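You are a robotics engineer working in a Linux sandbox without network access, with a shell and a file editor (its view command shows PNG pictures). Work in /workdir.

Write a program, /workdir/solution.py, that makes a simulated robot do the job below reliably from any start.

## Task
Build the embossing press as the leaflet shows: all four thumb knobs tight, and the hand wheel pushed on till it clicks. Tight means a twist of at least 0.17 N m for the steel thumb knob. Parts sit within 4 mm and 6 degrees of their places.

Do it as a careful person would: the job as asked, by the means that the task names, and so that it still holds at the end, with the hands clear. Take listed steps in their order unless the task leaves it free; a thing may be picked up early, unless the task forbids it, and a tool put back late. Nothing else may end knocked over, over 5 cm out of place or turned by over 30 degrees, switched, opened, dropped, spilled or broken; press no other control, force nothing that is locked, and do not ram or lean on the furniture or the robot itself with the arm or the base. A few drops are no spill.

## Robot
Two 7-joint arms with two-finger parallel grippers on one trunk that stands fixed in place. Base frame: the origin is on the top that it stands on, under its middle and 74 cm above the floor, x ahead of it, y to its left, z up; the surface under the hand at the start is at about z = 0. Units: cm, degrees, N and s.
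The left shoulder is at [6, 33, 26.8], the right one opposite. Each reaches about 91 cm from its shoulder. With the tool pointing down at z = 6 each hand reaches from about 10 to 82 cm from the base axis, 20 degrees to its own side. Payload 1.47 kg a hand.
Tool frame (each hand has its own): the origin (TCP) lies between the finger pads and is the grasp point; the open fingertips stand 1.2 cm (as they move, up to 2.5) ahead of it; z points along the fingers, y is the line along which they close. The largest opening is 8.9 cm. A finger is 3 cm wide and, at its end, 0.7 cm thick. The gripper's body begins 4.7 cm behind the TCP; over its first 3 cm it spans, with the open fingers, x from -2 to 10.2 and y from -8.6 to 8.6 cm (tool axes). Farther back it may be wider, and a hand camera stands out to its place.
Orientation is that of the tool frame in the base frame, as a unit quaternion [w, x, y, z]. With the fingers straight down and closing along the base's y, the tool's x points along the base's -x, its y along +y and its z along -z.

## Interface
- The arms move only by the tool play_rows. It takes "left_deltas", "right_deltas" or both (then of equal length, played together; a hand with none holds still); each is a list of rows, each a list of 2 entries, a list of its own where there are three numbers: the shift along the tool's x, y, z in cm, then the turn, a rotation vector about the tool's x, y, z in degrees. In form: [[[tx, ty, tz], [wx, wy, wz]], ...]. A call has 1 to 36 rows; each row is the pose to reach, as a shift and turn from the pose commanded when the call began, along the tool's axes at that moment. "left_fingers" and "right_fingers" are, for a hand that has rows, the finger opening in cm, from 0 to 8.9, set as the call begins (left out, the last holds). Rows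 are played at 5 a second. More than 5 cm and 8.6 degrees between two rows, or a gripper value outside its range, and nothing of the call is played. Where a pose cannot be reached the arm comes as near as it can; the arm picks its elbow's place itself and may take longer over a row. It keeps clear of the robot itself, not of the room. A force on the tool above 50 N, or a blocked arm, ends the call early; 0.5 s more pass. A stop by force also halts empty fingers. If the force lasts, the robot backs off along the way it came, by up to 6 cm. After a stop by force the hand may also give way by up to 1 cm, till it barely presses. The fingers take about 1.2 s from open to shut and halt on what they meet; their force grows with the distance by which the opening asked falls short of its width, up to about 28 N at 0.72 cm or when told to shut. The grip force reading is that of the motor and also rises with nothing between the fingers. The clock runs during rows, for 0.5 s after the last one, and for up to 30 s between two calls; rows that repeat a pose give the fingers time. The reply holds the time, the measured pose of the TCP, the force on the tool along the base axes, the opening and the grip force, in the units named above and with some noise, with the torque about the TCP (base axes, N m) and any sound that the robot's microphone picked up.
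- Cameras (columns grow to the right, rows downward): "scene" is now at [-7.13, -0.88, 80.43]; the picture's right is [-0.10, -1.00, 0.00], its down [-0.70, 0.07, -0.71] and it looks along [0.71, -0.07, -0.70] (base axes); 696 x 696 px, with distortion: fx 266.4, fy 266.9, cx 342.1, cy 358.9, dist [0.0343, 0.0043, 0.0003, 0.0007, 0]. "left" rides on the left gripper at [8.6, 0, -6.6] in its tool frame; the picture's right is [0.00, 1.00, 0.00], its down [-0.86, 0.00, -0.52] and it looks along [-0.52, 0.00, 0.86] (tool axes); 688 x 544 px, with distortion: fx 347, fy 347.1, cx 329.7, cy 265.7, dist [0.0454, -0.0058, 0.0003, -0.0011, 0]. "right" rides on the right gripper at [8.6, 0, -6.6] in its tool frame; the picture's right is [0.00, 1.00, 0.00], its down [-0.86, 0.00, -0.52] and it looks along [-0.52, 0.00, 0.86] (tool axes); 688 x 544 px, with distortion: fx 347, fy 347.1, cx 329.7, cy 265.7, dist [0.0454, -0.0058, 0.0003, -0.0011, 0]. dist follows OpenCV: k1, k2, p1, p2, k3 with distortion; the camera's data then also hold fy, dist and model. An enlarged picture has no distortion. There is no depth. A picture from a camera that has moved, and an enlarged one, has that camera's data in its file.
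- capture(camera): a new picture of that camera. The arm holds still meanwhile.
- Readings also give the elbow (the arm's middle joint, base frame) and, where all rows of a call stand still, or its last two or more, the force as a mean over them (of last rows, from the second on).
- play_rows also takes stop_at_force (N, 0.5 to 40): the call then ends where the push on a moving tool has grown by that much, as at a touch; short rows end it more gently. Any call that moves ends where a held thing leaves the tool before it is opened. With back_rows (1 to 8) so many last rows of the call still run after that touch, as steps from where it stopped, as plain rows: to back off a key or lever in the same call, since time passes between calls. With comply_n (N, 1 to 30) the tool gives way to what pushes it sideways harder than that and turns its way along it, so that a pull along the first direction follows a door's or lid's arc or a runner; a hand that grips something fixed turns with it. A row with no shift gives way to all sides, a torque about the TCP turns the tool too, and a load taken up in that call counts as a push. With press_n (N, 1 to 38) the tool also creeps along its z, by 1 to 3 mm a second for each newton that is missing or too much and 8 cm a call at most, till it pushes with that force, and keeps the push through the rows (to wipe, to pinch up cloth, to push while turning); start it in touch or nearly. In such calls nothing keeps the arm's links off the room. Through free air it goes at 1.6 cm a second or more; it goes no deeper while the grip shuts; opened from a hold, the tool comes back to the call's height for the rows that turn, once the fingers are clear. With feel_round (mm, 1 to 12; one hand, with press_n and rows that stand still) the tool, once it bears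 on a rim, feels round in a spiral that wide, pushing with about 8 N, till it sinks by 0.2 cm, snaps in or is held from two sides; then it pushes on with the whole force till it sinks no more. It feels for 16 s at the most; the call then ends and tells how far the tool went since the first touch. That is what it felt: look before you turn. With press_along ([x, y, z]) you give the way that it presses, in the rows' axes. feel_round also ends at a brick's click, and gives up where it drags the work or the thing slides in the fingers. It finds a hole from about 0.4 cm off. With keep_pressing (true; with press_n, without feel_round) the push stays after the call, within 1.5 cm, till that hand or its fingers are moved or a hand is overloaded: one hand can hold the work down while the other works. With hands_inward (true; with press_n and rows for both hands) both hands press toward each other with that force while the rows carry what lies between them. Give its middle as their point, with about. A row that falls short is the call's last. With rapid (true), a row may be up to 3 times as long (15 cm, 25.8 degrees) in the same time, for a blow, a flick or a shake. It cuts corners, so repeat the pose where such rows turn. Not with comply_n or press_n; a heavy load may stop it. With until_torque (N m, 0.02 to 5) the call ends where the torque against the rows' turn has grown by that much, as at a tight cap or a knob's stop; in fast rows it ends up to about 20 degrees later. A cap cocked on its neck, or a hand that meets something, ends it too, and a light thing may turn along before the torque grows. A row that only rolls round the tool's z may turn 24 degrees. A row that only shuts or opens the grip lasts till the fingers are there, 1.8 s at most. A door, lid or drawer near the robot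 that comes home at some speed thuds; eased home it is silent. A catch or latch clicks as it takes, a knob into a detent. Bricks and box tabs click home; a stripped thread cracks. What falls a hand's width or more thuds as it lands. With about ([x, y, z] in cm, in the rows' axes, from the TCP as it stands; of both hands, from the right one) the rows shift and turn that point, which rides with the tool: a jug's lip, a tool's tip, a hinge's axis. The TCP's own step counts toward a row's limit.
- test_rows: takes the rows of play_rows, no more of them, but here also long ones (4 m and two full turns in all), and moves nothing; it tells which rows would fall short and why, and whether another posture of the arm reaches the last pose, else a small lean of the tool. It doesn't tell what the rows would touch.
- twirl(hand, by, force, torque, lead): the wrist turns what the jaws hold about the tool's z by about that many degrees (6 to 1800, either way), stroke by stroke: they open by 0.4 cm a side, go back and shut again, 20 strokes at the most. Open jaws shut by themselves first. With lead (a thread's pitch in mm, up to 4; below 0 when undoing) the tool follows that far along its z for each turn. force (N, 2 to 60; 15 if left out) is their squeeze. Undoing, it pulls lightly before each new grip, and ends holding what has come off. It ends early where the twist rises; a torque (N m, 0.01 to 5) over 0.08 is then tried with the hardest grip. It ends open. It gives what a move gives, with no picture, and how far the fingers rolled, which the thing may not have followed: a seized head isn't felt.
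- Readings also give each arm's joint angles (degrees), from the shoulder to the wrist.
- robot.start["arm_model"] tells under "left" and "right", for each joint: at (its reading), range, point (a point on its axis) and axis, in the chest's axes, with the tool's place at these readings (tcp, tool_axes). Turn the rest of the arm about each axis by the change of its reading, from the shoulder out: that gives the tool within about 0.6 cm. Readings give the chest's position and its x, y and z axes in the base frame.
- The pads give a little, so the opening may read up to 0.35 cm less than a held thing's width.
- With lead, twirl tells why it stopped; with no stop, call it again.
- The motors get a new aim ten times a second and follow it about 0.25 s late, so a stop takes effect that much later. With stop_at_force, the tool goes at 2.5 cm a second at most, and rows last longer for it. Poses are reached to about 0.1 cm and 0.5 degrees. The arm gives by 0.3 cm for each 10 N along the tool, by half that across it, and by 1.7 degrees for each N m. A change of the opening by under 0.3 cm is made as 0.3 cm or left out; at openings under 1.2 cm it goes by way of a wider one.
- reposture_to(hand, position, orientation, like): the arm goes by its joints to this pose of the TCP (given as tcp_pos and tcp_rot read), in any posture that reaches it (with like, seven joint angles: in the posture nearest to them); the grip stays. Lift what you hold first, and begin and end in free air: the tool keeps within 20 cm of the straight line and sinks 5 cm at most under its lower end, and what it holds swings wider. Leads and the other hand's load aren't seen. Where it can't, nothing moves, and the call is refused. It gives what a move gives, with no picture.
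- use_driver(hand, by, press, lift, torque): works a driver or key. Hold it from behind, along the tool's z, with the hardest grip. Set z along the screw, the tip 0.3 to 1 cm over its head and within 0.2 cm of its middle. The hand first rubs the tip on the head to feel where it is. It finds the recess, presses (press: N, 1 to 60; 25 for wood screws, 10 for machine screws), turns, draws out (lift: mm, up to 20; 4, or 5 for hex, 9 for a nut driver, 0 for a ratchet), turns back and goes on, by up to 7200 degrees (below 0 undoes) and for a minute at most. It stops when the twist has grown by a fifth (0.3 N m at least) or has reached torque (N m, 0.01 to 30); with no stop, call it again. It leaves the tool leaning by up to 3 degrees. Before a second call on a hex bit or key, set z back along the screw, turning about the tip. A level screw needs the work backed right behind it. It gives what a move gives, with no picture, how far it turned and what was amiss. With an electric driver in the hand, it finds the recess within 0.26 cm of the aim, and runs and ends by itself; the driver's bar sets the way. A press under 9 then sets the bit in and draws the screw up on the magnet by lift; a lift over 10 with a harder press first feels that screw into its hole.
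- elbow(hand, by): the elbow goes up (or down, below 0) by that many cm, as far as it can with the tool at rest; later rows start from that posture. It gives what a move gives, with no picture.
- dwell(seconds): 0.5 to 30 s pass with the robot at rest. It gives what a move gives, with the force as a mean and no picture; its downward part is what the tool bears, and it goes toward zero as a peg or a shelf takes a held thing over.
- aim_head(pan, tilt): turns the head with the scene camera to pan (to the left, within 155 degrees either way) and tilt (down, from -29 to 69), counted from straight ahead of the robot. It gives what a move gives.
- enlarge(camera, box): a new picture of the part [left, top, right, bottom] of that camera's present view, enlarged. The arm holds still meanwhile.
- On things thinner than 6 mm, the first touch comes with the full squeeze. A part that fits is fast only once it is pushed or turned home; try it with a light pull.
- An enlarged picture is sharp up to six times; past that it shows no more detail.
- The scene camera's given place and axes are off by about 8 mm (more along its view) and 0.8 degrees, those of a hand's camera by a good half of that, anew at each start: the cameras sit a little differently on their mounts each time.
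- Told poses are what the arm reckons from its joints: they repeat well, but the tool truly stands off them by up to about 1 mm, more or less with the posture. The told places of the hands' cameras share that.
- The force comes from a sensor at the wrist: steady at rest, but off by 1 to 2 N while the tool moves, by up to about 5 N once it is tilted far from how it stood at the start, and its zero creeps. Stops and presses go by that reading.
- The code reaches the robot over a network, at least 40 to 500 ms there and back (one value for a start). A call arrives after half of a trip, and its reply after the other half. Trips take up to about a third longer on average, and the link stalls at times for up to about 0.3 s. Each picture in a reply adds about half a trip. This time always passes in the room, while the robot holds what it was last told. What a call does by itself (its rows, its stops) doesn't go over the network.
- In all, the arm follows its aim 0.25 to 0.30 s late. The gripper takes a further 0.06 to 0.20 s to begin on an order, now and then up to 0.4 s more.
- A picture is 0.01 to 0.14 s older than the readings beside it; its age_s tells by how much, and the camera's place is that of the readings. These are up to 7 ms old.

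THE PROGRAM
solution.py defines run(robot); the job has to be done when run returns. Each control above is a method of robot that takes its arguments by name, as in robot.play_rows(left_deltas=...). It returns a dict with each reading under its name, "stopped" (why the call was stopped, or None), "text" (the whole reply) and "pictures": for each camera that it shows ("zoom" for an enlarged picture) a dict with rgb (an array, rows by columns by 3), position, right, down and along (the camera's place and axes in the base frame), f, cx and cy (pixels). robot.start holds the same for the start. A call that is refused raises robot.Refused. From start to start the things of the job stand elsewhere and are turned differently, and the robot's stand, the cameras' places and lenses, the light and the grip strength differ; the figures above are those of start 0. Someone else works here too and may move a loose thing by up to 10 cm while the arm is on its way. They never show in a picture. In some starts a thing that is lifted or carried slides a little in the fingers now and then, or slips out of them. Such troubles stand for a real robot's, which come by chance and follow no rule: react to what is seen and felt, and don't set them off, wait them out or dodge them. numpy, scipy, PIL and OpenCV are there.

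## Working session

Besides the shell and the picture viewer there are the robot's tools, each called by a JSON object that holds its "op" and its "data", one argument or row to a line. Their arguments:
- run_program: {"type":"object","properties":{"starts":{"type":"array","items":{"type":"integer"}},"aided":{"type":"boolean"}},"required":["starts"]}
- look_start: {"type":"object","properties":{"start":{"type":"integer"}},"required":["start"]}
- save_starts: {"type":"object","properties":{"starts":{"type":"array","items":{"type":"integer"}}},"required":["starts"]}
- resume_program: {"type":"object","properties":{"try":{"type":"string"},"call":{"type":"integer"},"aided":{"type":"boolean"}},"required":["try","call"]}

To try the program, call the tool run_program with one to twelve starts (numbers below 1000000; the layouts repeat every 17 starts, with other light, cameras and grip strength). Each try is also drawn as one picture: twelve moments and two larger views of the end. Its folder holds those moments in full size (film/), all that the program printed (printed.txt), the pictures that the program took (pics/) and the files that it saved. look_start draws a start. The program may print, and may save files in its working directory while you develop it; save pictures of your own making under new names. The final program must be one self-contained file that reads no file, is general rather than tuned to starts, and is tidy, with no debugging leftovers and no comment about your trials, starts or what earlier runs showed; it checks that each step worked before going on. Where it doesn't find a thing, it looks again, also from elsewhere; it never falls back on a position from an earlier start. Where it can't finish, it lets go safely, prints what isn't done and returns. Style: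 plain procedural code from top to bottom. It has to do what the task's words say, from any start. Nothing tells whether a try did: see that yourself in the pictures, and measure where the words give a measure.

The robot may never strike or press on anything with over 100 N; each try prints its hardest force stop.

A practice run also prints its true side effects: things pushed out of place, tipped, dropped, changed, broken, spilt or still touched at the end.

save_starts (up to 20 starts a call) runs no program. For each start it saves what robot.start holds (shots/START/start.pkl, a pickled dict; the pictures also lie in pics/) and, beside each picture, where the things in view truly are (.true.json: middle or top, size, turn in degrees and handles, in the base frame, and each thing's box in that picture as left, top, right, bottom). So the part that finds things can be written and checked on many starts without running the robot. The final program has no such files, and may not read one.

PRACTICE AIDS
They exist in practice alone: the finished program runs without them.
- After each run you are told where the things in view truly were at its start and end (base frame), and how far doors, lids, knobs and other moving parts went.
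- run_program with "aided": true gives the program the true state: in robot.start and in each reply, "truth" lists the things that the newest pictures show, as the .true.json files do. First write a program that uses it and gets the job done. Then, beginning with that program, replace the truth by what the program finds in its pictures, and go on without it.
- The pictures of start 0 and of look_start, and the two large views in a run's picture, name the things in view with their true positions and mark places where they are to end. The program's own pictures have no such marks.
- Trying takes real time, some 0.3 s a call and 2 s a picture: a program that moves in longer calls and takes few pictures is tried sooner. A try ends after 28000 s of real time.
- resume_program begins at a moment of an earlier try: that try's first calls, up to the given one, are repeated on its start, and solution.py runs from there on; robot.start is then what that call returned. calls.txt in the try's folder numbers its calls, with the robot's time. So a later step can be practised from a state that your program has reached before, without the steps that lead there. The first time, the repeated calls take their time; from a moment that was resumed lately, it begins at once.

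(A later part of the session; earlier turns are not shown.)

```bash
cd /workdir/dev; cat p3_motion.py p4_scene.py
```

```text
# ---------------------------------------------------------------- moving

HOME = upright(180)
SCAN = turn(Y, -10) @ HOME
HIGH = 22
STILL = [[0, 0, 0], [0, 0, 0]]


def act(name, **arguments):
    """Works one control and notes the readings and any click."""
    try:
        reply = getattr(W['robot'], name)(**arguments)
    except W['robot'].Refused as reason:
        raise Miss(f'a move was refused: {reason}')
    if 'left_tcp_pos' in reply:
        W['reading'] = reply
    W['clicked'] |= any(line.startswith('heard') and ('snap' in line or 'click' in line)
                        for line in reply['text'].split('\n'))
    if 'left the tool' in str(reply.get('stopped')):
        raise Miss('the part slipped out of the fingers')
    return reply


def reading(hand, name):
    return np.array(W['reading'][f'{hand}_{name}'], float)


def tool(hand):
    return frame(reading(hand, 'tcp_pos'), Rotation.from_quat(np.roll(reading(hand, 'tcp_rot'), -1)).as_matrix())


def opening(hand):
    return float(reading(hand, 'gripper_width'))


def loaded(hand):
    return reading(hand, 'grip_force') > 5 and opening(hand) > .2


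def gap(a, b):
    """How far apart two poses are, in cm and in degrees."""
    return norm(a[:3, 3] - b[:3, 3]), norm(turn_of(inv(a) @ b))


def near(a, b, cm, degrees):
    return bool((np.array(gap(a, b)) < (cm, degrees)).all())


def line(a, b, step=3.5, twist=6.):
    """Poses on the straight way from a to b; the wrist turns by way of its middle position."""
    start, end = (turn_of(T[:3, :3] @ HOME.T) for T in (a, b))
    n = int(max(gap(a, b)[0] / step, norm(end - start) / twist)) + 1
    return [frame(a[:3, 3] + t * (b[:3, 3] - a[:3, 3]), turn(start + t * (end - start), 1) @ HOME)
            for t in np.arange(1, n + 1) / n]


def settle(hand, aim):
    """Keeps track of the pose that the arm was last told: the measured one wanders about it."""
    error = inv(aim) @ tool(hand)
    error = np.append(error[:3, 3], turn_of(error))
    W['aim'][hand] = aim @ nudge(error * np.where(abs(error) > [.25] * 3 + [1] * 3, 1, .2))


def play(hand, poses, fingers=None, **options):
    """Plays the poses, and tells why they were stopped, if they were."""
    if fingers is not None:
        options[hand + '_fingers'] = float(np.clip(fingers, 0, 8.9))
    while poses:
        rows = [inv(W['aim'][hand]) @ T for T in poses[:36]]
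        rows = rows[:next((i for i, T in enumerate(rows) if i and norm(turn_of(T)) > 170), 36)]
        options[hand + '_deltas'] = [[T[:3, 3].tolist(), turn_of(T).tolist()] for T in rows]
        stopped = act('play_rows', **options)['stopped']
        last, poses = poses[len(rows) - 1], poses[len(rows):]
        settle(hand, last)
        if stopped or (poses and not near(tool(hand), last, 1, 2)):
            return stopped or 'fell short'
    return None


def move(hand, *goals, fingers=None, step=3.5, **options):
    """Goes through the goals in straight lines; tells whether the last was reached."""
    poses = [W['aim'][hand]]
    for goal in goals:
        poses += line(poses[-1], goal, step)
    stopped = play(hand, poses[1:] + poses[-1:], fingers, **options)
    return not stopped and near(tool(hand), goals[-1], .6, 2)


def bearing(hand, T):
    """By how much the arm points inward to reach the pose."""
    x, y, _ = T[:3, 3] - 24 * T[:3, 2] - W['shoulder'][hand]
    return np.degrees(np.arctan2(-y * HANDS[hand], x))


def arm_links(hand, joints):
    """How each link of the arm has moved from the model's posture at these joint angles."""
    model, links = W['arms'][hand], [W['chest']]
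    for point, axis, change in zip(np.array(model['point']), np.array(model['axis']), joints - model['at']):
        links.append(links[-1] @ frame(point, turn(axis / norm(axis), change)) @ frame(-point))
    return links


def arm_pose(hand, joints):
    model = W['arms'][hand]
    return arm_links(hand, joints)[-1] @ frame(model['tcp'], np.transpose(model['tool_axes']))


def posture(hand, goal):
    """The joint angles that reach the goal with the elbow over the arm, and the upper arm never turned outward."""
    def miss(joints, T):
        error = inv(T) @ arm_pose(hand, joints)
        return np.r_[error[:3, 3], turn_of(error) / 2, min(joints[0] - 8, -joints[2])]

    joints = np.array([0, 0, 0, 120, 0, 60, 0.])
    for T in line(arm_pose(hand, joints), goal, 25, 35):
        joints = least_squares(miss, joints, args=(T,), method='lm', max_nfev=40).x
    return joints


def aloft(T, height=HIGH):
    return raised(T, max(0, height - T[2, 3]))


def swing(hand, goal, height=HIGH):
    """Takes the hand to a high pose by its joints, so that the elbow is over the arm and off the wall."""
    if tool(hand)[2, 3] < height - 2 and not rise(hand, height - tool(hand)[2, 3]):
        return False
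    try:
        act('reposture_to', hand=hand, position=goal[:3, 3].tolist(), like=posture(hand, goal).clip(-174, 174).tolist(),
            orientation=np.roll(Rotation.from_matrix(goal[:3, :3]).as_quat(), 1).tolist())
    except Miss:
        W['aim'][hand] = tool(hand)
        return False
    settle(hand, goal)
    return near(tool(hand), goal, 1, 3)


def mind_elbow(hand):
    """Lifts the elbow back over the arm where it has drifted outward."""
    outward = turn(Z, -HANDS[hand] * bearing(hand, tool(hand))) @ Y * HANDS[hand]
    if (reading(hand, 'elbow') - W['shoulder'][hand]) @ outward > 5:
        act('elbow', hand=hand, by=8)


def travel(hand, goal, height):
    """Goes up, across with the TCP at least at that height, and down to the goal."""
    here = W['aim'][hand]
    if norm((goal - here)[:2, 3]) > 1.5 or gap(here, goal)[1] > 15:
        start, end = aloft(here, height), aloft(goal, height)
        ways = line(start, end, 14, 90)
        for way in [[start] + ways[:1]] + [[T] for T in ways[1:]]:
            arrived = move(hand, *way)
            mind_elbow(hand)
            if not arrived:
                return False
    return move(hand, goal)


def reach(hand, goal, fingers):
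    """Brings the empty hand to the goal from above."""
    take_turn(hand)
    if not near(tool(hand), goal, 4, 20) and not swing(hand, aloft(goal)):
        return False
    return move(hand, goal, fingers=fingers)


def set_fingers(hand, width):
    rows = 3 + int(abs(width - opening(hand)) * .8)
    act('play_rows', **{hand + '_deltas': [STILL] * rows, hand + '_fingers': float(np.clip(width, 0, 8.9))})


def feel(hand, goal, force, slow=()):
    """Goes straight to the goal, slowly within the given spans of distance from it; tells whether a touch ended it."""
    poses = []
    for T in line(W['aim'][hand], goal, .04, .2)[::-1]:
        fine = any(least <= gap(T, goal)[0] <= most for least, most in slow)
        if not poses or not near(T, poses[0], .13 if fine else .44, 2):
            poses.insert(0, T)
    return bool(play(hand, poses + [goal], stop_at_force=force))


def press(hand, force, **options):
    """Pushes on from where the tool stands."""
    act('play_rows', press_n=force, **{hand + '_deltas': [STILL] * 3}, **options)
    settle(hand, W['aim'][hand])


def rise(hand, height, **options):
    return move(hand, raised(W['aim'][hand], height), **options)


def park(hand):
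    """Takes the hand out of the other one's way."""
    goal = frame((51, W['middle'] + 33 * HANDS[hand], 32), SCAN)
    if gap(tool(hand), goal)[0] > 2:
        swing(hand, goal)


def take_turn(hand):
    park('left' if hand == 'right' else 'right')


def look(hand):
    return make_view(act('capture', camera=hand)['pictures'][hand], hand, tool(hand), opening(hand))


# ---------------------------------------------------------------- the scene

def seat_pose(hand, kind, seat):
    return W['base'][hand] @ frame(seat, SIDEWAYS if kind == 'hand wheel' else KIT[kind]['stand'])


def free_seats(kind):
    return [seat for seat in SEATS[kind] if not any((p['kind'], p['seat']) == (kind, seat) for p in W['parts'])]


def middle_of(kind, T):
    return apply(T, KIT[kind]['middle'])


def things(hand, but=None):
    """Kinds and poses of the base and of all the parts whose place is known, but one."""
    return [('base', W['base'][hand])] + [
        (p['kind'], p['pose'] if p['seat'] is None else seat_pose(hand, p['kind'], p['seat']))
        for p in W['parts'] if p is not but and not p['lost']]


def obstacles(hand, but=None):
    return solids_of(things(hand, but))


def overlap(kind, T, solids):
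    return (distance(apply(T, KIT[kind]['skin']), solids) < .15).mean()


def find_base():
    """Unfolds both arms and looks for the press's base."""
    for y in (26, 14, 36):
        found = []
        for hand, side in HANDS.items():
            swing(hand, frame((51, y * side, 34), SCAN))
            set_fingers(hand, 8.9)
            found += search(look(hand), 'base')[:1]
        merit, T = max(found, key=lambda t: t[0], default=(0, None))
        if merit > .3:
            T = frame((*T[:2, 3], MAT_Z + PLATE), turn(Z, turn_of(T)[2]))
            W.update(base={hand: T for hand in HANDS}, middle=T[1, 3])
            return
    raise Trouble('the base of the press was not found')


def calibrate(hand):
    """Measures the base from all round, and with it how the camera truly sits on the hand."""
    take_turn(hand)
    base, views = W['base'][hand], []
    for yaw, lean, height in ((180, -20 * HANDS[hand] * X, 20), (90, 0 * X, 18), (180, 16 * Y, 18), (270, 0 * X, 18),
                              (180, -18 * Y, 20), (180, 10 * HANDS[hand] * X, 26)):
        if swing(hand, frame(base[:3, 3] + height * turn(lean, 1)[:, 2], turn(lean, 1) @ upright(yaw))):
            views.append(look(hand))
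    leeway = [.5, .5, .5, .6, .6, .6, .3] + [2, 2, .01, .001, .001, 5] + [.04] * 3 * len(views)
    x = np.zeros(len(leeway))

    def guess(x):
        return [corrected(dict(view, told=frame(slip) @ view['told']), x[:7])
                for view, slip in zip(views, x[13:].reshape(-1, 3))], base @ nudge(x[7:13])

    def misfits(x):
        cameras, T = guess(x)
        return np.concatenate([misfit(camera, T, match) for camera, match in zip(cameras, matches)])

    matches = []
    for view in views:
        start = colour_match(view, 'base', base, 45)[1]
        T, _ = max((fit([view], 'base', frame((dx, dy, 0)) @ start, (1, 1, 1, .5, .5, 2), .7)
                    for dx in (-.8, 0, .8) for dy in (-.8, 0, .8)), key=lambda t: t[1])
        matches.append(match_edges(view, KIT['base'], T, .12))
    for reach in (2, 1, .5):
        x = adjust(x, leeway, misfits, reach)
    for reach in (.35, .25, .17, .12, .1, .08):
        cameras, T = guess(x)
        matches = [match_edges(camera, KIT['base'], T, reach) for camera in cameras]
        x = adjust(x, leeway, misfits, reach)
    if (abs(misfits(x)) < .06).sum() < .4 * sum(match['count'] for match in matches):
        raise Trouble('the base of the press could not be measured')
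    W['mount'][hand], W['base'][hand] = x[:7], guess(x)[1]


def take_stock(views):
    """Notes the parts that the views show lying on the mat; tells how many of each kind are missing."""
    W['parts'], missing = [], {kind: len(seats) for kind, seats in SEATS.items()}
    found = [(merit, kind, T) for view in views for kind in SEATS for merit, T in search(view, kind, obstacles('left'))]
    for merit, kind, T in sorted(found, key=lambda t: -t[0]):
        if merit > .2 and missing[kind] and overlap(kind, T, obstacles('left')) < .3:
            W['parts'].append(dict(kind=kind, pose=T, seat=None, lost=False))
            missing[kind] -= 1
    return missing


def fence_in(views):
    """Measures the mat's board, and notes what else the arms keep off: the table, the leaflet and the wall."""
    corners = np.array([ground(view, pixel, MAT_Z) for view in views for pixel in mat_outline(view)[:, 0]])
    (x0, y0, _), (x1, y1, _) = corners.min(0) - .5, corners.max(0) + .5
    leaflet = moved(frame((x0 - 1, W['middle'], 0), turn(Y, -32)), [box(-20, 0, -40, 40, 0, 32)])
    W['board'] = box(x0, x1, y0, y1, -3, MAT_Z)
    W['fences'] = [box(x0, x1, y0, y1, -3, MAT_Z + .1), box(0, 100, -100, 100, -9, .1),
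                   box(-30, 100, y1 + 19, y1 + 40, 0, 100)] + leaflet


def survey():
    """Looks over the mat, from more and more places till every part is found."""
    views = []
    for places in ([('left', 51, 22), ('right', 51, 22)], [('left', 46, 4)], [('left', 45, 31), ('right', 45, 31)]):
        for hand, x, y in places:
            reach(hand, frame((x, W['middle'] + y * HANDS[hand], 32), SCAN), 8.9)
            views.append(look(hand))
        missing = take_stock(views)
        if not any(missing.values()):
            break
    fence_in(views[:2])
    for T in [part['pose'] for part in W['parts'] if 'roller' in part['kind']]:
        W['parts'] += [dict(kind='cradle', pose=resting('cradle', T[:3, :3] @ SIDEWAYS.T, apply(T, end * Z)), seat=None,
                            lost=False) for end in (-7.85, 7.85)]
    for kind, count in missing.items():
        W['parts'] += [dict(kind=kind, pose=frame((50, W['middle'], 0)), seat=None, lost=True) for _ in range(count)]


# ---------------------------------------------------------------- parts that were moved or have fallen

def look_round(place):
    """Close views of a place from above and from all sides."""
    hand = 'left' if place[1] > W['middle'] else 'right'
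    take_turn(hand)
    x, y, views = np.clip(place[0], 35, 60), W['middle'] + np.clip(place[1] - W['middle'], -42, 40), []
    for shift, lean, yaw in ((-6, -18, 0), (0, 0, 100), (0, 0, 20), (0, 0, -60), (0, 0, -140)):
        if swing(hand, frame((x + shift, y, 21), turn(Y, lean) @ upright(180 + yaw * HANDS[hand]))):
            if opening(hand) < 8.5:
                set_fingers(hand, 8.9)
            views.append(look(hand))
    if not views:
        raise Trouble(f'the {hand} arm does not move')
    return hand, views


def all_in_place(hand, views, but=None):
    """Checks the loose parts that the views show well; those that are gone count as lost."""
    gone = []
    for part in W['parts']:
        kind, T = part['kind'], part['pose']
        if kind in SEATS and part is not but and part['seat'] is None and not (part['lost'] or part.get('fresh')):
            cover, points = obstacles(hand, part), apply(T, KIT[kind]['skin'])
            good = [view for view in views if norm(view['camera'][:3, 3] - T[:3, 3]) < 32
                    and in_sight(view, points, cover).mean() > .8]
            if good:
                there, share = fit(good, kind, T, ON_MAT, .35, cover)
                gone += [part] * int(share < .4 or gap(there, T)[0] > .6)
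    for part in gone:
        part['lost'] = True
    return not gone


def spot(hand, views, part, place):
    """The likeliest pose of a lost part: where it was or belongs, else anywhere on the mat or beside it."""
    kind, known, found = part['kind'], things(hand), []
    hints = [part['pose']] + [seat_pose(hand, kind, seat) for seat in free_seats(kind)]
    for on_mat in (None, True, False):
        guesses = hints if on_mat is None else guess_poses(views, kind, place, known, on_mat)
        if guesses:
            T, share = locate(views, kind, guesses, solids_of(known) + [W['board']])
            found.append((T, (share - .1 * (kind == 'thumb knob')) * (overlap(kind, T, solids_of(known)) < .6)))
            if found[-1][1] > .7:
                break
    return max(found, key=lambda t: t[1])


def note(hand, part, T):
    """Notes where a part was seen; on its seat it counts as mounted, a knob or the wheel only when made fast."""
    kind = part['kind']
    lowest = apply(T, KIT[kind]['skin'])[:, 2].min()
    for floor in (0, MAT_Z):
        if abs(lowest - floor) < .25:
            axes = turn(Z, np.degrees(np.arctan2(T[1, 0], T[0, 0]))) if angle(T[:3, 2], Z) < 4 else T[:3, :3]
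            T = resting(kind, axes, middle_of(kind, T), floor)
    part.update(pose=T, lost=False, fresh=True)
    for seat in free_seats(kind):
        if alike(kind, T, seat_pose(hand, kind, seat), .35, 5) and part.get('fast', kind not in FASTENED):
            part['seat'] = seat


def find(part):
    """Looks for a lost part where it was last, then ever farther from there."""
    kind, last = part['kind'], middle_of(part['kind'], part['pose'])[:2]
    tiles = [np.array([x, W['middle'] + y]) for x in (38, 56) for y in (-44, -22, 0, 22, 44)]
    places = [last] + sorted(tiles, key=lambda tile: norm(tile - last))
    for _ in range(len(places) + 3):
        place = places.pop(0) if places else last
        hand, views = look_round(place)
        all_in_place(hand, views)
        T, share = spot(hand, views, part, place)
        if share > .45 and norm(middle_of(kind, T)[:2] - place) > 9:
            part['pose'] = T
            places.insert(0, middle_of(kind, T)[:2])
        elif share > .6:
            return note(hand, part, T)
    raise Trouble(f'the {kind} was not found')
```

```bash
cd /workdir/dev; cat p5_grips.py
```

```text
# ---------------------------------------------------------------- choosing how to hold a part

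# How a part is held for mounting, as it stands: the middle of the fingertips, the tool's yaws, the part's width there,
# and how much wider the fingers are to go round it and to let it go.
GRIPS = {
    'lower block': ((0, 0, 1.7), [0], 2.2, 2., 1.),
    'steel roller': ((0, -1, -.9), [90, 270], 2.8, 1.8, 1.),
    'feed table': ((0, 0, 2.7), [90], 5.6, 2., .5),
    'tall block': ((0, 0, 1.9), [0], 2.2, 2., 1.),
    'rubber roller': ((0, -2, -.9), [90, 270], 2.8, 1.8, 1.),
    'pressure block': ((0, 0, .3), [90], 7.2, 1.6, 1.),
    'bridge': ((0, 0, 1.4), [90], 2., 2.4, 1.5),
    'thumb knob': ((0, 0, .55), [0], 2.42, 1.6, .8),
    'gear guard': ((0, -.5, 6), [90, 270], 5.2, 2., .6),
    'hand wheel': ((0, 0, 1.3), [0], 5.56, 2., 1.5),
}
ROUND = [turn(Z, a) @ X for a in range(0, 360, 30)]


def block_pinches(height):
    return ([((0, 0, height / 2), X, 7.2)] + [((x, 0, height / 2), Y, 2.2) for x in (0, -2.4, 2.4)]
            + [((x, 0, height / 2), Z, height) for x in (-2, 2)])


# Where else a part may be pinched, to turn it upright or to move it: the middle, the line of closing and the width.
PINCHES = {
    'lower block': block_pinches(2.6),
    'steel roller': [((0, 0, z), way, 2.8) for z in (-1, -4, 2) for way in ROUND[:6]],
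    'feed table': [((0, y, 3.3), X, 5.6) for y in (0, -3.5, 3.5)] + [((0, y, 1.2), X, 2) for y in (0, -2.8, 2.8)]
                  + [((0, 0, 1.2), Y, 8)] + [((x, y, 4.1), Y, .6) for x in (0, -1.5, 1.5) for y in (-5.5, 5.5)],
    'tall block': block_pinches(3.4),
    'rubber roller': [((0, 0, z), way, 2.8) for z in (-1, -4, 2) for way in ROUND[:6]],
    'pressure block': block_pinches(1.2),
    'bridge': [((0, y, 2.3), X, 2) for y in (0, -2.5, 2.5)] + [((0, 0, 2.3), Y, 7.9)]
              + [((0, y, .4), X, 7.2) for y in (0, -6, 6)],
    'thumb knob': [((0, 0, 1.15), way, 2.42) for way in ROUND[:6]] + [((0, 0, .85), Z, 1.7)],
    'gear guard': [((0, 0, z), X, 5.2) for z in (4, 6.5, 1.5)] + [((x, 0, z), Y, 2.8) for x in (-2, 2) for z in (4, 6.5)],
    'hand wheel': [((0, 0, 2.1), way, 5.56) for way in ROUND[:6]] + [((0, 0, 1.45), Z, 2.9)],
}

# How a part can lie: which way of its own points down, from how far off it settles so, and how good that is.
BLOCK_RESTS = [(-Z, 20, 2), (Y, 20, 1), (-Y, 20, 1), (Z, 5, 0)]
RESTS = {
    'lower block': BLOCK_RESTS,
    'steel roller': [(way, 15, 2) for way in ROUND],
    'feed table': [(-Z, 10, 2), (Z, 5, 0)] + [(.865 * way - .502 * Z, 35, 1) for way in ROUND[::3]],
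    'tall block': BLOCK_RESTS,
    'rubber roller': [(way, 15, 2) for way in ROUND],
    'pressure block': [(-Z, 30, 2), (Z, 30, 2), (Y, 5, 0), (-Y, 5, 0)],
    'bridge': [(-Z, 40, 2)],
    'thumb knob': [(-Z, 20, 2), (Z, 5, 0)] + [(way, 15, 1) for way in ROUND],
    'gear guard': [(-Z, 6, 2)] + [(way, 30, 1) for way in ROUND[::3]],
    'hand wheel': [(-Z, 20, 2), (Z, 5, 0)] + [(way, 8, 1) for way in ROUND],
}


def clearance(T, width, solids, shifts=(0 * Z,)):
    """The least room, up to 1 cm, round the hand at the pose and shifted from there."""
    least, middles = 1., np.array([F[:3, 3] for _, F, _ in solids])
    for shift in shifts:
        there = frame(shift) @ T
        close = distance(middles, moved(there, gripper(width))) < [norm(half) + 1 for _, _, half in solids]
        points = apply(there, hand_skin(round(width, 1)))
        least = min(least, distance(points, [solid for solid, is_close in zip(solids, close) if is_close]).min())
        if least < 0:
            break
    return least


def room_for(T, width, wide, solids):
    """The room round the hand as it comes along its axis with the fingers wide, shuts them and rises."""
    if any(near(T, blocked, .6, 12) for blocked in W['blocked']) or clearance(T, width + .3, solids) < .08:
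        return 0.
    back = -T[:3, 2]
    shifts = [way * back for way in (0, 1.5, 3, 5, 6.5)] + [6.5 * back + 3 * Z, 6.5 * back + 7 * Z]
    return clearance(T, wide, solids, shifts)


def reachable(hand, T):
    """Whether the arm gets to the pose and over it, off its joints' ends and with the forearm off the fences."""
    model = W['arms'][hand]
    low, high = np.transpose(model['range'])
    for goal in (T, aloft(T)):
        joints = posture(hand, goal)
        elbow, wrist = (apply(arm_links(hand, joints)[k], model['point'][k]) for k in (3, 5))
        if not (near(arm_pose(hand, joints), goal, .5, 2) and (abs(joints - (low + high) / 2) < (high - low) / 2 - 12).all()
                and joints[5] > 10 and distance(np.linspace(elbow, wrist), W['fences']).min() > 7):
            return False
    return True


def hands_for(part):
    return sorted(HANDS, key=lambda hand: HANDS[hand] * (W['middle'] - part['pose'][1, 3]))


def awkward(T):
    return angle(T[:3, 2], -Z) / 30 + norm(turn_of(T[:3, :3] @ HOME.T)) / 400


def mounting_grip(part, seat):
    """The grip for mounting with the most room for the fingers and the easiest pose of the wrist, if there is one."""
    kind, options, solids = part['kind'], [], obstacles('left') + W['fences']
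    tips, yaws, width, wider, looser = GRIPS[kind]
    for spin in range(0, 360, max(10, KIT[kind]['repeat'])):
        for yaw in yaws:
            T = part['pose'] @ frame(axes=turn(Z, spin) @ KIT[kind]['stand'].T)
            T = T @ frame(tips + fingertip(width) * Z, upright(yaw))
            for extra in (wider, wider / 2) if angle(T[:3, 2], -Z) < 62 else ():
                room = room_for(T, width, width + extra, solids)
                merit = min(room, .8) + .3 * extra / wider - awkward(T) - .02 * np.sign(seat[1] or 1) * T[1, 0]
                if room > .2:
                    options.append((merit - (kind == 'gear guard' and yaw == 270), T, extra))
    for hand in ['left'] if kind == 'hand wheel' else hands_for(part):
        for _, T, extra in sorted(options, key=lambda t: -t[0]):
            if reachable(hand, T):
                return dict(hand=hand, held=inv(T) @ part['pose'], width=width, wide=width + extra, loose=width + looser)
    return None


def ways_to_rest(kind, held, width):
    """How a part held so can be set on the mat: (merit, the tool's tilt and height), the best first."""
    found, points, hand_points = [], apply(held, KIT[kind]['skin']), hand_skin(round(width + .3, 1))
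    for down, tolerance, rank in RESTS[kind]:
        down = held[:3, :3] @ down
        axis = np.cross(Z, down) + 1e-9
        for lean in (0, tolerance / 2, tolerance):
            tilt = max(0, angle(down, Z) - lean)
            if tilt < 66:
                axes = HOME @ turn(axis / norm(axis), -tilt)
                height = -(points @ axes[2]).min()
                if height + (hand_points @ axes[2]).min() > .2:
                    found.append((10 * rank - lean / 20 - tilt / 40, frame((MAT_Z + height) * Z, axes)))
    return sorted(found, key=lambda t: -t[0])


def free_place(hand, part, held, width, T):
    """Turns and shifts the tool's pose T to where the part that it holds has the most room on the mat, if anywhere."""
    _, board, half = W['board']
    places = apply(board, [(x, y, 0) for x in spread(half[0] - 4, 2) for y in spread(half[1] - 4, 2)]) * (1, 1, 0)
    places = places[(places[:, 1] - W['middle']) * HANDS[hand] > -12]
    points, solids, options = KIT[part['kind']]['skin'], obstacles(hand, part), []
    points = points[::len(points) // 80 + 1]
    for yaw in range(-135, 180, 45):
        turned = frame(axes=turn(Z, yaw)) @ T
        turned = frame(-middle_of(part['kind'], turned @ held) * (1, 1, 0)) @ turned
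        spread_out = (places[:, None] + apply(turned @ held, points)).reshape(-1, 3)
        rooms = distance(spread_out, solids).reshape(len(places), -1).min(1)
        rooms *= (distance(spread_out * (1, 1, 0), [W['board']]) < 0).reshape(len(places), -1).all(1)
        merits = np.minimum(rooms, 6) - norm(places - (48, W['middle'] + 20 * HANDS[hand], 0), axis=1) / 25 - abs(yaw) / 200
        options += [(merits[k], frame(places[k]) @ turned) for k in np.argsort(-merits)[:12] if rooms[k] > 1.2]
    unreachable = []
    for _, goal in sorted(options, key=lambda t: -t[0]):
        shifts = [0 * Z, 3 * Z, 7 * Z, -3 * goal[:3, 2], -6 * goal[:3, 2]]
        if not any(near(goal, other, 10, 5) for other in unreachable) and clearance(goal, width + 1, solids + W['fences'][2:], shifts) > .6:
            if reachable(hand, goal):
                return goal
            unreachable.append(goal)
    return None


def resting_place(hand, part, held, width):
    """The tool's pose that sets the part down as well as may be, if there is one."""
    for _, T in ways_to_rest(part['kind'], held, width)[:4]:
        goal = free_place(hand, part, held, width, T)
        if goal is not None:
            return goal
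    return None


def pinches(part):
    """The tool's poses and widths that pinch the part from above without touching the table or the mat, with a merit."""
    for middle, way, width in PINCHES[part['kind']]:
        middle, way = apply(part['pose'], middle), part['pose'][:3, :3] @ way
        for y in (way, -way) if abs(way[2]) < .8 else ():
            for lean in range(-60, 61, 10):
                z = turn(y, lean) @ (y * y[2] - Z) / norm(y[:2])
                for side in (0, -.6, .6, -1.1, 1.1):
                    for depth in (1.6, 1., .6, .3):
                        T = frame(middle, np.stack([np.cross(y, z), y, z], 1)) @ frame((side, 0, depth - fingertip(width)))
                        tips = apply(T, [(a, b * (width / 2 + .7), fingertip(width)) for a in (-1.5, 1.5) for b in (-1, 1)])
                        if distance(tips, W['fences']).min() > .08 and z[2] < -.45:
                            yield min(depth, 1) - abs(side) / 3 - norm(middle - middle_of(part['kind'], part['pose'])) / 8, T, width


def turning_grip(part):
    """The grip from which the part can be set down in a free place most nearly upright, if there is one."""
    options, solids = [], obstacles('left') + W['fences']
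    for merit, T, width in pinches(part):
        rests = ways_to_rest(part['kind'], inv(T) @ part['pose'], width)
        if rests:
            options.append((merit + rests[0][0] - awkward(T), T, width, rests[0][1]))
    failed = []
    for _, T, width, rest in sorted(options, key=lambda t: -t[0]):
        held, wide = inv(T) @ part['pose'], min(width + 1.4, 8.9)
        if not any(near(T, other, 3, 4) for other in failed) and room_for(T, width, wide, solids) > .2:
            for hand in hands_for(part):
                if reachable(hand, T) and free_place(hand, part, held, width, rest) is not None:
                    return dict(hand=hand, held=held, width=width, wide=wide, loose=min(width + 1, 8.9))
            failed.append(T)
    return None
```

```bash
cd /workdir/dev; cat p6_steps.py; cat dbg.py; cat lib.py; cat sm.sh lg.sh
```

```text
# ---------------------------------------------------------------- picking up and setting down

def hand_pose(part):
    """Where the tool is when it holds the part as it lies."""
    return part['pose'] @ inv(part['held'])


def holding(hand, part):
    return loaded(hand) and abs(opening(hand) - part['width'] + .15) < .45


def take(hand, part):
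    """Shuts the fingers on the part, after a look from nearby and another from the last place; tells whether it is held."""
    kind, trusted = part['kind'], part.pop('fresh', False)
    if not reach(hand, hand_pose(part) @ frame(-6.5 * Z), part['wide']):
        W['blocked'].append(hand_pose(part))
        return False
    view, cover = look(hand), obstacles(hand, part)
    T, share = fit([view], kind, part['pose'], ON_MAT, .25 if trusted else .5, cover)
    if share > .55:
        part['pose'] = T
    elif trusted and share < .25:
        W['blocked'].append(hand_pose(part))
    if share < (.25 if trusted else .55) or not all_in_place(hand, [view], part):
        return False
    goal = hand_pose(part)
    move(hand, goal @ frame(-4.5 * Z))
    if feel(hand, goal, 5):
        W['blocked'].append(goal)
    else:
        T, share = fit([look(hand)], kind, part['pose'], ON_MAT, .35, cover)
        if trusted or (share > .5 and alike(kind, T, part['pose'], .3, 6)):
            set_fingers(hand, part['width'] - .9)
            if holding(hand, part):
                return True
            W['blocked'].append(goal)
            set_fingers(hand, part['wide'])
    move(hand, goal @ frame(-6.5 * Z), step=1.5)
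    return False


def lift(hand, part):
    """Lifts the part gently off what it lies on; gives the TCP's height at which it clears the press."""
    if not rise(hand, 3, step=1, stop_at_force=12):
        raise Miss('the part is stuck')
    lowest = apply(part['held'], KIT[part['kind']]['skin']) @ np.c_[Z, -W['aim'][hand][2, :3]]
    return W['base'][hand][2, 3] + POST_TOP + 2.5 + max(2.5, lowest.max())


def see_in_hand(hand, part, view):
    """Measures how the part lies in the fingers; tells whether it was seen there."""
    T, cover = view['tool'], obstacles(hand, part)
    pose, share = fit([view], part['kind'], T @ part['held'], (.03, .03, .005, .05, .05, .3), .17, cover, T[:3, :3])
    slides = [(0, 0, 0)] + [(x, z, 0) for x, z in ((.6, 0), (-.6, 0), (0, .6), (0, 1.2))]
    for x, z, tilt in slides + [(0, 0, tilt) for tilt in (-12, 12, -25, 25)]:
        start = T @ frame((x, 0, z), turn(Y, tilt)) @ part['held']
        other, better = fit([view], part['kind'], start, (.5, .05, .5, 1, 10, 1), .35, cover, T[:3, :3])
        if better > share + .08:
            pose, share = other, better
        if share > .7:
            break
    if share > .45:
        part['held'] = inv(T) @ pose
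    return share > .45


def release(hand, part):
    """Opens the fingers and draws back; the part counts as lost till it is seen again."""
    part.update(pose=tool(hand) @ part['held'], lost=True)
    set_fingers(hand, part['loose'])
    move(hand, W['aim'][hand] @ frame((-7 if W['aim'][hand][2, 2] < -.9 else -5) * Z), step=1.5)


def set_down(hand, part):
    """Puts the held part on a free place of the mat, as nearly upright as the grip allows, or else back where it lay."""
    lift(hand, part)
    height = HIGH + max(0, norm(apply(part['held'], KIT[part['kind']]['skin']), axis=1).max() - 4)
    if not move(hand, aloft(W['aim'][hand], height), stop_at_force=12):
        raise Miss('the part is stuck')
    see_in_hand(hand, part, look(hand))
    goal = resting_place(hand, part, part['held'], part['width'])
    goal = hand_pose(part) if goal is None else goal
    if not (swing(hand, aloft(goal, height), height) and move(hand, raised(goal, 4))):
        raise Miss('the place to set the part down was not reached')
    feel(hand, raised(goal, -.8), 4, [(0, 1.4)])
    release(hand, part)


def clear_hand(hand, part):
    """Empties the hand after an attempt that went wrong."""
    for _ in range(2):
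        W['aim'][hand] = tool(hand)
        if loaded(hand) and not part['lost']:
            try:
                set_down(hand, part)
            except Miss as miss:
                print(f"{part['kind']}: {miss}")
    if not part['lost']:
        W['aim'][hand] = tool(hand)
        if loaded(hand):
            feel(hand, raised(tool(hand), -tool(hand)[2, 3]), 4)
        release(hand, part)


# ---------------------------------------------------------------- mounting

# How far over its seat a part first meets what guides it, and how far over it the fingers have to stop.
ENTRY = {'lower block': 9.5, 'steel roller': 2.1, 'feed table': 1.6, 'tall block': 6.9, 'rubber roller': 2.1,
         'pressure block': 3.5, 'bridge': 2.3, 'thumb knob': 1.5, 'gear guard': 1.6, 'hand wheel': 1.25}
STOP = {'lower block': .75, 'feed table': .6, 'thumb knob': .9}
LEVEL = SIDEWAYS @ upright(90) @ turn(Z, -30)


def way_in(kind):
    """The line along which a part goes onto its seat, in the frame of the press's base."""
    return Y if kind == 'hand wheel' else Z


def over_seat(hand, kind, seat, T):
    """How far out along its way in the pose is, and how far beside that line."""
    offset = apply(inv(W['base'][hand]), T[:3, 3]) - seat
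    return offset @ way_in(kind), norm(np.cross(offset, way_in(kind)))


def height_over(hand, part, seat):
    return over_seat(hand, part['kind'], seat, tool(hand) @ part['held'])[0]


def started(hand, part, seat):
    """Whether a knob or the wheel already sits on the end of its post or shaft."""
    out, beside = over_seat(hand, part['kind'], seat, part['pose'])
    askew = angle(part['pose'][:3, 2], way_in(part['kind']))
    return part['kind'] in FASTENED and out < ENTRY[part['kind']] - .1 and beside < .35 and askew < 6


def held_goal(hand, part, seat, height, like=None):
    """The tool's pose that holds the part at that height over its seat, turned as nearly as may be like given axes."""
    kind, like = part['kind'], W['aim'][hand][:3, :3] if like is None else like
    past_gears = -.4 * Y * (kind == 'gear guard' and height > ENTRY[kind] + .45)
    S = seat_pose(hand, kind, seat + height * way_in(kind) + past_gears)
    spins = range(0, 360, KIT[kind]['repeat'] if KIT[kind]['repeat'] > 30 else 1)
    return max((S @ frame(axes=turn(Z, spin)) @ inv(part['held']) for spin in spins),
               key=lambda T: np.trace(T[:3, :3].T @ like))


def line_up(hand, part, seat, heights):
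    """Brings the held part nearer to its seat, measuring it and the base at each height."""
    kind = part['kind']
    for height in heights:
        if not move(hand, held_goal(hand, part, seat, height)):
            raise Miss('the way to the seat is blocked')
        view = look(hand)
        if not holding(hand, part) or not see_in_hand(hand, part, view):
            raise Miss('the part is not in the fingers as it was taken')
        cover = solids_of(things(hand, part)[1:] + [(kind, view['tool'] @ part['held'])])
        W['base'][hand] = fit([view], 'base', W['base'][hand], (.03, .03, .003, .001, .001, .02), .17, cover)[0]
        last = held_goal(hand, part, seat, STOP.get(kind, 0))
        askew = kind in FASTENED and angle(part['held'][:3, 2], -Z) > 5
        if askew or clearance(last, part['loose'], obstacles(hand, part) + W['fences']) < -.15:
            raise Miss('the part has slid too far in the fingers')


def lower(hand, part, seat, touch=6):
    """Lowers the part onto what guides it and on to its seat, feeling round where it catches."""
    entry, stop = ENTRY[part['kind']], STOP.get(part['kind'], 0)
    end = stop or -.3
    move(hand, held_goal(hand, part, seat, entry + .4))
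    feel(hand, held_goal(hand, part, seat, end), touch, [(0, .8), (entry - end - .4, 99)])
    for _ in range(3):
        if height_over(hand, part, seat) > stop + .25:
            press(hand, 6, feel_round=2, press_along=(-W['aim'][hand][2, :3]).tolist())
    return height_over(hand, part, seat) < stop + .25


def check_seat(hand, part, seat):
    """Looks whether the part that was let go sits on its seat; in doubt it stays lost, for a closer look."""
    kind, view, cover = part['kind'], look(hand), obstacles(hand, part)
    place = seat_pose(hand, kind, seat)[:3, 3]
    fits = [fit([view], kind, frame(place + out * way_in(kind), part['pose'][:3, :3]), (.08, .08, .08, .5, .5, 20), .17,
                cover, part['pose'][:3, :3]) for out in (0, .5, 1)]
    T, share = fits[0]
    if share > .45 and share > max(other for _, other in fits[1:]):
        note(hand, part, T)


def slide_on(hand, part, seat):
    """Sets the part over its posts or pins, or into its notches."""
    entry, height = ENTRY[part['kind']], lift(hand, part)
    if not travel(hand, held_goal(hand, part, seat, entry + 2.5, HOME + .3 * W['aim'][hand][:3, :3]), height):
        raise Miss('the way to the press is blocked')
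    for heights in ((entry + 2.5, entry + .5), (entry + .5,), (entry + .5,)):
        line_up(hand, part, seat, heights)
        if lower(hand, part, seat):
            release(hand, part)
            return check_seat(hand, part, seat)
        rise(hand, entry + .5 - height_over(hand, part, seat), step=1)
    raise Miss('the part does not go down')


def start_thread(hand, part, seat):
    """Turns the knob on under a light push till it holds against a light pull."""
    for _ in range(3):
        way = 120 + HANDS[hand] * reading(hand, 'joint angles')[6]
        roll = [[[0, 0, 0], [0, 0, a]] for a in np.linspace(0, max(way, 10), 21)[1:]]
        act('play_rows', press_n=4, comply_n=2, about=part['held'][:3, 3].tolist(), **{hand + '_deltas': roll})
        W['aim'][hand] = tool(hand)
        if feel(hand, raised(tool(hand), .5), 4, [(0, 9)]):
            return
        if not lower(hand, part, seat, 4):
            break
        set_fingers(hand, part['loose'])
        play(hand, [W['aim'][hand] @ frame(axes=turn(Z, a)) for a in np.linspace(0, -240, 31)[1:]])
        set_fingers(hand, part['width'] - .9)
    raise Miss('the thread does not catch')


def screw_on(hand, part, seat):
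    """Sets the knob on its post, starts its thread, takes a new grip right over the post and twirls it tight."""
    if not started(hand, part, seat):
        height = lift(hand, part)
        like = upright(min(330, 310 - HANDS[hand] * bearing(hand, seat_pose(hand, 'thumb knob', seat) @ frame(axes=HOME))))
        if not travel(hand, held_goal(hand, part, seat, 4, like), height):
            raise Miss('the way to the press is blocked')
        line_up(hand, part, seat, (4, 2))
        if not lower(hand, part, seat, 4):
            raise Miss('the knob does not go onto its post')
    start_thread(hand, part, seat)
    height, tips = height_over(hand, part, seat), GRIPS['thumb knob'][0][2] + fingertip(part['width'])
    set_fingers(hand, part['loose'])
    part['held'] = frame(tips * Z, HOME)
    move(hand, held_goal(hand, part, seat, height), step=1)
    mind_elbow(hand)
    for _ in range(5):
        part['fast'] = 'torque asked' in act('twirl', hand=hand, by=1440, force=15, torque=.25, lead=1.25)['text']
        W['aim'][hand] = tool(hand)
        if part['fast'] or height_over(hand, part, seat) < -.4:
            break
    release(hand, part)
    check_seat(hand, part, seat)


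def push_on(hand, part, seat):
    """Pushes the hand wheel onto the end of the rubber roller till it clicks."""
    lift(hand, part)
    if not swing(hand, raised(held_goal(hand, part, seat, 4.5, LEVEL), 12)):
        raise Miss('the way to the press is blocked')
    line_up(hand, part, seat, (4.5, 1.8))
    W['clicked'] = False
    feel(hand, held_goal(hand, part, seat, 0), 6, [(0, 9)])
    press(hand, 16, comply_n=4)
    if height_over(hand, part, seat) > .8:
        press(hand, 16, feel_round=3)
    if height_over(hand, part, seat) > .8:
        move(hand, W['aim'][hand] @ frame(-3 * Z), step=1)
        raise Miss('the wheel does not go onto the shaft')
    if not W['clicked']:
        press(hand, 38, comply_n=4)
    part['fast'] = W['clicked']
    release(hand, part)
    check_seat(hand, part, seat)


def push_home(hand, part, seat):
    """Pushes the wheel that sits loosely on the shaft home with the shut fingers."""
    goal = frame(seat_pose(hand, 'hand wheel', seat + (2.9 + fingertip(1.5)) * Y)[:3, 3], LEVEL)
    part['lost'] = True
    if reach(hand, goal @ frame(-3.5 * Z), 1.5):
        feel(hand, goal, 5, [(0, 9)])
        press(hand, 38)
        part.update(fast=True, pose=frame(-over_seat(hand, 'hand wheel', seat, part['pose'])[0] * Y) @ part['pose'])
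        move(hand, goal @ frame(-3.5 * Z), step=1)


# ---------------------------------------------------------------- the job

def plan(kind, seat):
    """The next part to take and the grip for it: to mount it, else to turn it upright or to make room round it."""
    loose = [part for part in W['parts'] if part['seat'] is None and part['kind'] in SEATS]
    target = seat_pose('left', kind, seat)[:3, 3]
    for wanted in sorted((p for p in loose if p['kind'] == kind), key=lambda p: norm(p['pose'][:3, 3] - target)):
        grip = mounting_grip(wanted, seat)
        if grip:
            return wanted, grip, True
        points = apply(wanted['pose'], KIT[kind]['skin'])
        gaps = [distance(points, solids_of([(p['kind'], p['pose'])])).min() - 9 * (p is wanted) for p in loose]
        for k in np.argsort(gaps)[:4]:
            grip = gaps[k] < 6 and turning_grip(loose[k])
            if grip:
                return loose[k], grip, False
    raise Trouble(f'the {kind} lies where it cannot be gripped')


def attempt(kind, seat):
    """One try at a step, or at what has to come before it."""
    for part in W['parts']:
        if part['kind'] == kind == 'hand wheel' and started('left', part, seat):
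            return push_home('left', part, seat)
    part, grip, to_mount = plan(kind, seat)
    part.update(grip)
    hand = part['hand']
    try:
        if not take(hand, part):
            part['lost'] = True
        elif to_mount:
            {'thumb knob': screw_on, 'hand wheel': push_on}.get(kind, slide_on)(hand, part, seat)
        else:
            set_down(hand, part)
    except Miss as miss:
        print(f"{part['kind']}: {miss}")
        clear_hand(hand, part)


def find_lost():
    while any(part['lost'] for part in W['parts']):
        find(next(part for part in W['parts'] if part['lost']))


def build():
    for kind, seats in SEATS.items():
        for seat in seats:
            find_lost()
            for _ in range(10):
                if seat in free_seats(kind):
                    attempt(kind, seat)
                    find_lost()
            if seat in free_seats(kind):
                raise Trouble(f'the {kind} does not go on')


def run(robot):
    start = robot.start
    W.update(robot=robot, reading=start, mount={hand: np.zeros(7) for hand in HANDS}, mat={}, parts=[], blocked=[],
             clicked=False, middle=0, arms=start['arm_model'], chest=frame(start['chest position'], np.transpose(start['chest axes'])))
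    W['shoulder'] = {hand: apply(W['chest'], W['arms'][hand]['point'][0]) for hand in HANDS}
    W['aim'] = {hand: tool(hand) for hand in HANDS}
    try:
        find_base()
        for hand in HANDS:
            calibrate(hand)
        survey()
        build()
        print('The press is built.')
    except Trouble as trouble:
        print(f'Stopped: {trouble}. Not mounted:', ', '.join(kind for kind in SEATS for _ in free_seats(kind)))
    for hand in HANDS:
        park(hand)


# ================================================================ development only
import pickle as _pk, time as _tm, base64 as _b64, traceback as _tb, zlib as _zl
np.set_printoptions(precision=2, suppress=True, linewidth=220)
_D = dict(n=0, log=[], fits=[], views={}, depth=0, states=[], truth=None, quiet=0)


def _log(*a):
    _D['log'].append('  ' * _D['depth'] + ' '.join(str(x) for x in a))


def _pose(T):
    return f'{T[:3, 3]} r{turn_of(T)}'


def _wrap(name, show=None, after=None):
    inner = globals()[name]

    def outer(*a, **k):
        _log(f'> {name}', show(*a, **k) if show else '')
        _D['depth'] += 1
        try:
            out = inner(*a, **k)
        finally:
            _D['depth'] -= 1
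        if after:
            _log(f'< {name}', after(out, *a, **k))
        return out
    globals()[name] = outer


_act = act


def act(name, **k):
    miss = None
    try:
        r = _act(name, **k)
    except Miss as e:
        if 'slipped' not in str(e):
            _log('REFUSED', name, e)
            raise
        r, miss = W['reading'], e
    _D['n'] += 1
    if r.get('truth') is not None:
        _D['truth'] = r['truth']
    h = k.get('hand') or k.get('camera') or ('left' if 'left_deltas' in k else 'right')
    opts = {a: (len(b) if a.endswith('deltas') else np.round(b, 2).tolist() if isinstance(b, (float, list)) else b) for a, b in k.items() if a not in ('hand',)}
    opts = ' '.join(f'{a.split("_")[-1]}={b}' for a, b in opts.items())
    if 'left_tcp_pos' in r:
        T = tool(h)
        extra = [l for l in r['text'].split('\n') if not l.startswith(('left', 'right', 't:', 'chest', 'head'))]
        if name == 'play_rows' and h + '_deltas' in k and h in W['aim']:
            e = k[h + '_deltas'][-1]; E = W['aim'][h] @ nudge(np.r_[e[0], e[1]])
            extra.insert(0, f'e{T[:3,3] - E[:3,3]}')
        _log(f"#{_D['n']} t{r['t']:.0f} {h[0]} {name.replace('play_rows', '')} {opts} -> {T[:3,3]} rel{turn_of(T[:3,:3] @ HOME.T).round(1)} F{reading(h,'wrist_force')} M{reading(h,'ft_torque')} w{opening(h)} g{r[h+'_grip_force']} j{reading(h,'joint angles').round().astype(int)} el{reading(h,'elbow').round()}", ' | '.join(extra).replace('the force on the tool changed by as much as was asked; the commanded pose now lies on the row\'s line, as far along as the tool got', 'FORCE')[:700])
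    else:
        _log(f"#{_D['n']} {h[0]} {name}")
    if miss:
        raise miss
    return r


_make_view = make_view


def make_view(picture, hand, tool, width):
    v = _make_view(picture, hand, tool, width)
    v['id'] = _D['n']
    _D['views'][v['id']] = dict(picture={a: b for a, b in picture.items() if a != 'rgb'}, hand=hand, tool=tool, width=width, mount=W['mount'][hand].copy(), truth=_D['truth'])
    return v


_NAMES = {'lower block': 'lower b', 'tall block': 'tall b', 'bridge': 'press bridge', 'thumb knob': 'steel thumb'}
_fit, _search = fit, search


def _truth(kind, T):
    if not _D['truth'] or kind not in KIT:
        return ''
    s = KIT[kind]['skin']
    c = apply(T, (s.min(0) + s.max(0)) / 2)
    o = [t for t in _D['truth'] if t['name'].startswith(_NAMES.get(kind, kind))]
    if not o:
        return ''
    t = min(o, key=lambda t: norm(t['centre'] - c))
    return f"err{c - t['centre']} true yaw {t['yaw']} tilt {t['tilt']}"


def fit(views, kind, T, *a, **k):
    out = _fit(views, kind, T, *a, **k)
    if not _D['quiet']:
        _D['fits'].append(([v['id'] for v in views], kind, out[0], out[1]))
        _log(f"fit {[v['id'] for v in views]} {kind} share {out[1]:.2f} {_pose(out[0])} moved {out[0][:3,3] - T[:3,3]} {turn_of(out[0] @ inv(T))}", _truth(kind, out[0]))
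    return out


def search(view, kind, *a, **k):
    _D['quiet'] += 1
    out = _search(view, kind, *a, **k)
    _D['quiet'] -= 1
    u = []
    for m, T in out:
        if m > .12 and all(norm(T[:3, 3] - U[:3, 3]) > 1.5 for _, U in u):
            u.append((m, T))
    if u:
        _log('search', view['id'], kind, ' | '.join(f'{m:.2f} {T[:3,3].round(1)} {turn_of(T).round()}' for m, T in u))
    return out


def _state():
    _D['states'].append((_D['n'], _pk.dumps({a: b for a, b in W.items() if a not in ('robot', 'reading')})))
    return f"STATE {_D['n']}"


def _quiet(name):
    inner = globals()[name]

    def outer(*a, **k):
        _D['quiet'] += 1
        try:
            return inner(*a, **k)
        finally:
            _D['quiet'] -= 1
    globals()[name] = outer


_quiet('calibrate')
_quiet('locate')
_wrap('calibrate', lambda h: h, lambda o, h: f"{W['mount'][h]} base {_pose(W['base'][h])}")
_wrap('survey', None, lambda o, *a, **k: '; '.join(f"{p['kind']} {p['pose'][:3,3].round(1)} {turn_of(p['pose']).round()} {'LOST' * p['lost']}" for p in W['parts']))
_wrap('attempt', lambda kind, seat: f'{kind} {seat} {_state()}')
_wrap('plan', None, lambda o, *a: f"{o[0]['kind']} mount={o[2]} {o[1]['hand']} w{o[1]['width']} wide {o[1]['wide']:.1f} tilt {angle((o[0]['pose'] @ inv(o[1]['held']))[:3, 2], -Z):.0f} held {_pose(o[1]['held'])} cpu {_tm.process_time():.0f}")
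_wrap('find', lambda p: f"{p['kind']} {_state()}", lambda o, p: f"seat {p['seat']} {_pose(p['pose'])} tilt {angle(p['pose'][:3, 2], Z):.0f} {_truth(p['kind'], p['pose'])}")
_wrap('all_in_place', None, lambda o, *a, **k: f"{o} {[p['kind'] for p in W['parts'] if p['lost']]}")
_quiet('all_in_place')
for _n in ('take', 'set_down', 'clear_hand', 'check_seat', 'start_thread', 'push_home', 'lower'):
    _wrap(_n, lambda h, p, *a, **k: p['kind'], lambda o, h, p, *a, **k: f"{o} lost {p['lost']} seat {p['seat']}")
_wrap('see_in_hand', None, lambda o, h, p, *a, **k: f"{o} held {_pose(p['held'])}")
_spot, _print = spot, print


def spot(hand, views, part, place):
    T, share = _spot(hand, views, part, place)
    _D['fits'].append(([v['id'] for v in views], part['kind'], T, share))
    _log(f"spot {[v['id'] for v in views]} {part['kind']} share {share:.2f} {_pose(T)} cpu {_tm.process_time():.0f}")
    return T, share


def print(*a):
    _log('PRINT', *a)
    _print(*a)


_run = run
_RESUME = None


def run(robot):
    t = _tm.time()
    try:
        if _RESUME:
            W.update(_pk.loads(_zl.decompress(_b64.b64decode(_RESUME[1]))), robot=robot, reading=robot.start)
            _D['n'] = _RESUME[0]
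            if 'left_tcp_pos' not in robot.start:
                act('dwell', seconds=.5)
            exec(_RESUME[2], globals())
        else:
            _run(robot)
    except BaseException:
        _log(_tb.format_exc())
        print(_tb.format_exc()[-600:])
    finally:
        _state()
        open('log.txt', 'w').write('\n'.join(_D['log']) + '\n')
        _pk.dump({a: _D.get(a) for a in ('fits', 'views', 'states', 'drops')}, open('dbg.pkl', 'wb'))
        _print('calls', _D['n'], 'real', round(_tm.time() - t), 'cpu', round(_tm.process_time()))
"""offline helpers: all program parts, plus loading of logged views"""
import sys,glob,time,pickle
_a=sys.argv; sys.argv=['x']; __name__='lib'
exec(open('/workdir/dev/ov.py').read())
for _f in sorted(glob.glob('/workdir/dev/p[3-9]_*.py')): exec(open(_f).read())
sys.argv=_a
def truth(run,i,name): return [t for t in dbg(run)['views'][i]['truth'] if t['name'].startswith(name)]
def setup(run):
    """W as after calibration, with the survey redone from the logged views"""
    D=dbg(run); W.update(pickle.loads(D['states'][0][1])); n=D['states'][0][0]
    ids=[i for i in sorted(D['views']) if i<=n and D['views'][i]['tool'][2,3]>31.5 and D['views'][i]['tool'][2,3]<32.5]
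    views=[load(run,i) for i in ids]; it=iter(views)
    g=globals(); keep=g['reach'],g['look']; g['reach']=lambda *a:True; g['look']=lambda h:next(it)
    W['blocked']=[]
    try: survey()
    finally: g['reach'],g['look']=keep
    return views
#!/bin/bash
# sm.sh RUN... : what was out of the ordinary
for r in "$@"; do echo "== $r $(tail -1 /workdir/runs/$r/printed.txt) $(grep -o '^ *#[0-9]* t[0-9]*' /workdir/runs/$r/log.txt | tail -1)"
/workdir/dev/lg.sh $r 900 | grep -E "PRINT|REFUSED|Traceback|Error|> find|< find|spot |mount=False|False|lost True|heard|> clear_hand|> set_down|push_home|round=|fell short|blocked|above 50|left the tool" | grep -v "^ *< check_seat None lost False seat (" | sed -E 's/ rel\[[^]]*\]//; s/ M\[.*el\[[^]]*\]//; s/\| the (left|right) tool went since the first touch//; s/stopped in row [0-9]+ \((left|right) hand\)//' | cut -c1-${W:-190}; done
#!/bin/bash
# lg.sh RUN : the log without the routine lines
grep -vE "capture$|> see_in|> plan|> all_in|< all_in_place True|> lower|< lower True|> take|< take True|> check_seat|> start_thread|< see_in_hand True|search " /workdir/runs/$1/log.txt | sed -E 's/ \|? ?hardest press[^|]*\| stops so far: [0-9]+//; s/ like=\[[^]]*\]//; s/ orientation=\[[^]]*\]//; s/ position=\[[^]]*\]//; s/ g[0-9.]+ / /; s/\[ +/[/g; s/ +\]/]/g; s/ +/ /g; s/ true yaw [^ ]*//; s/; the commanded pose is now the measured one//' | cut -c1-${2:-330}
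```

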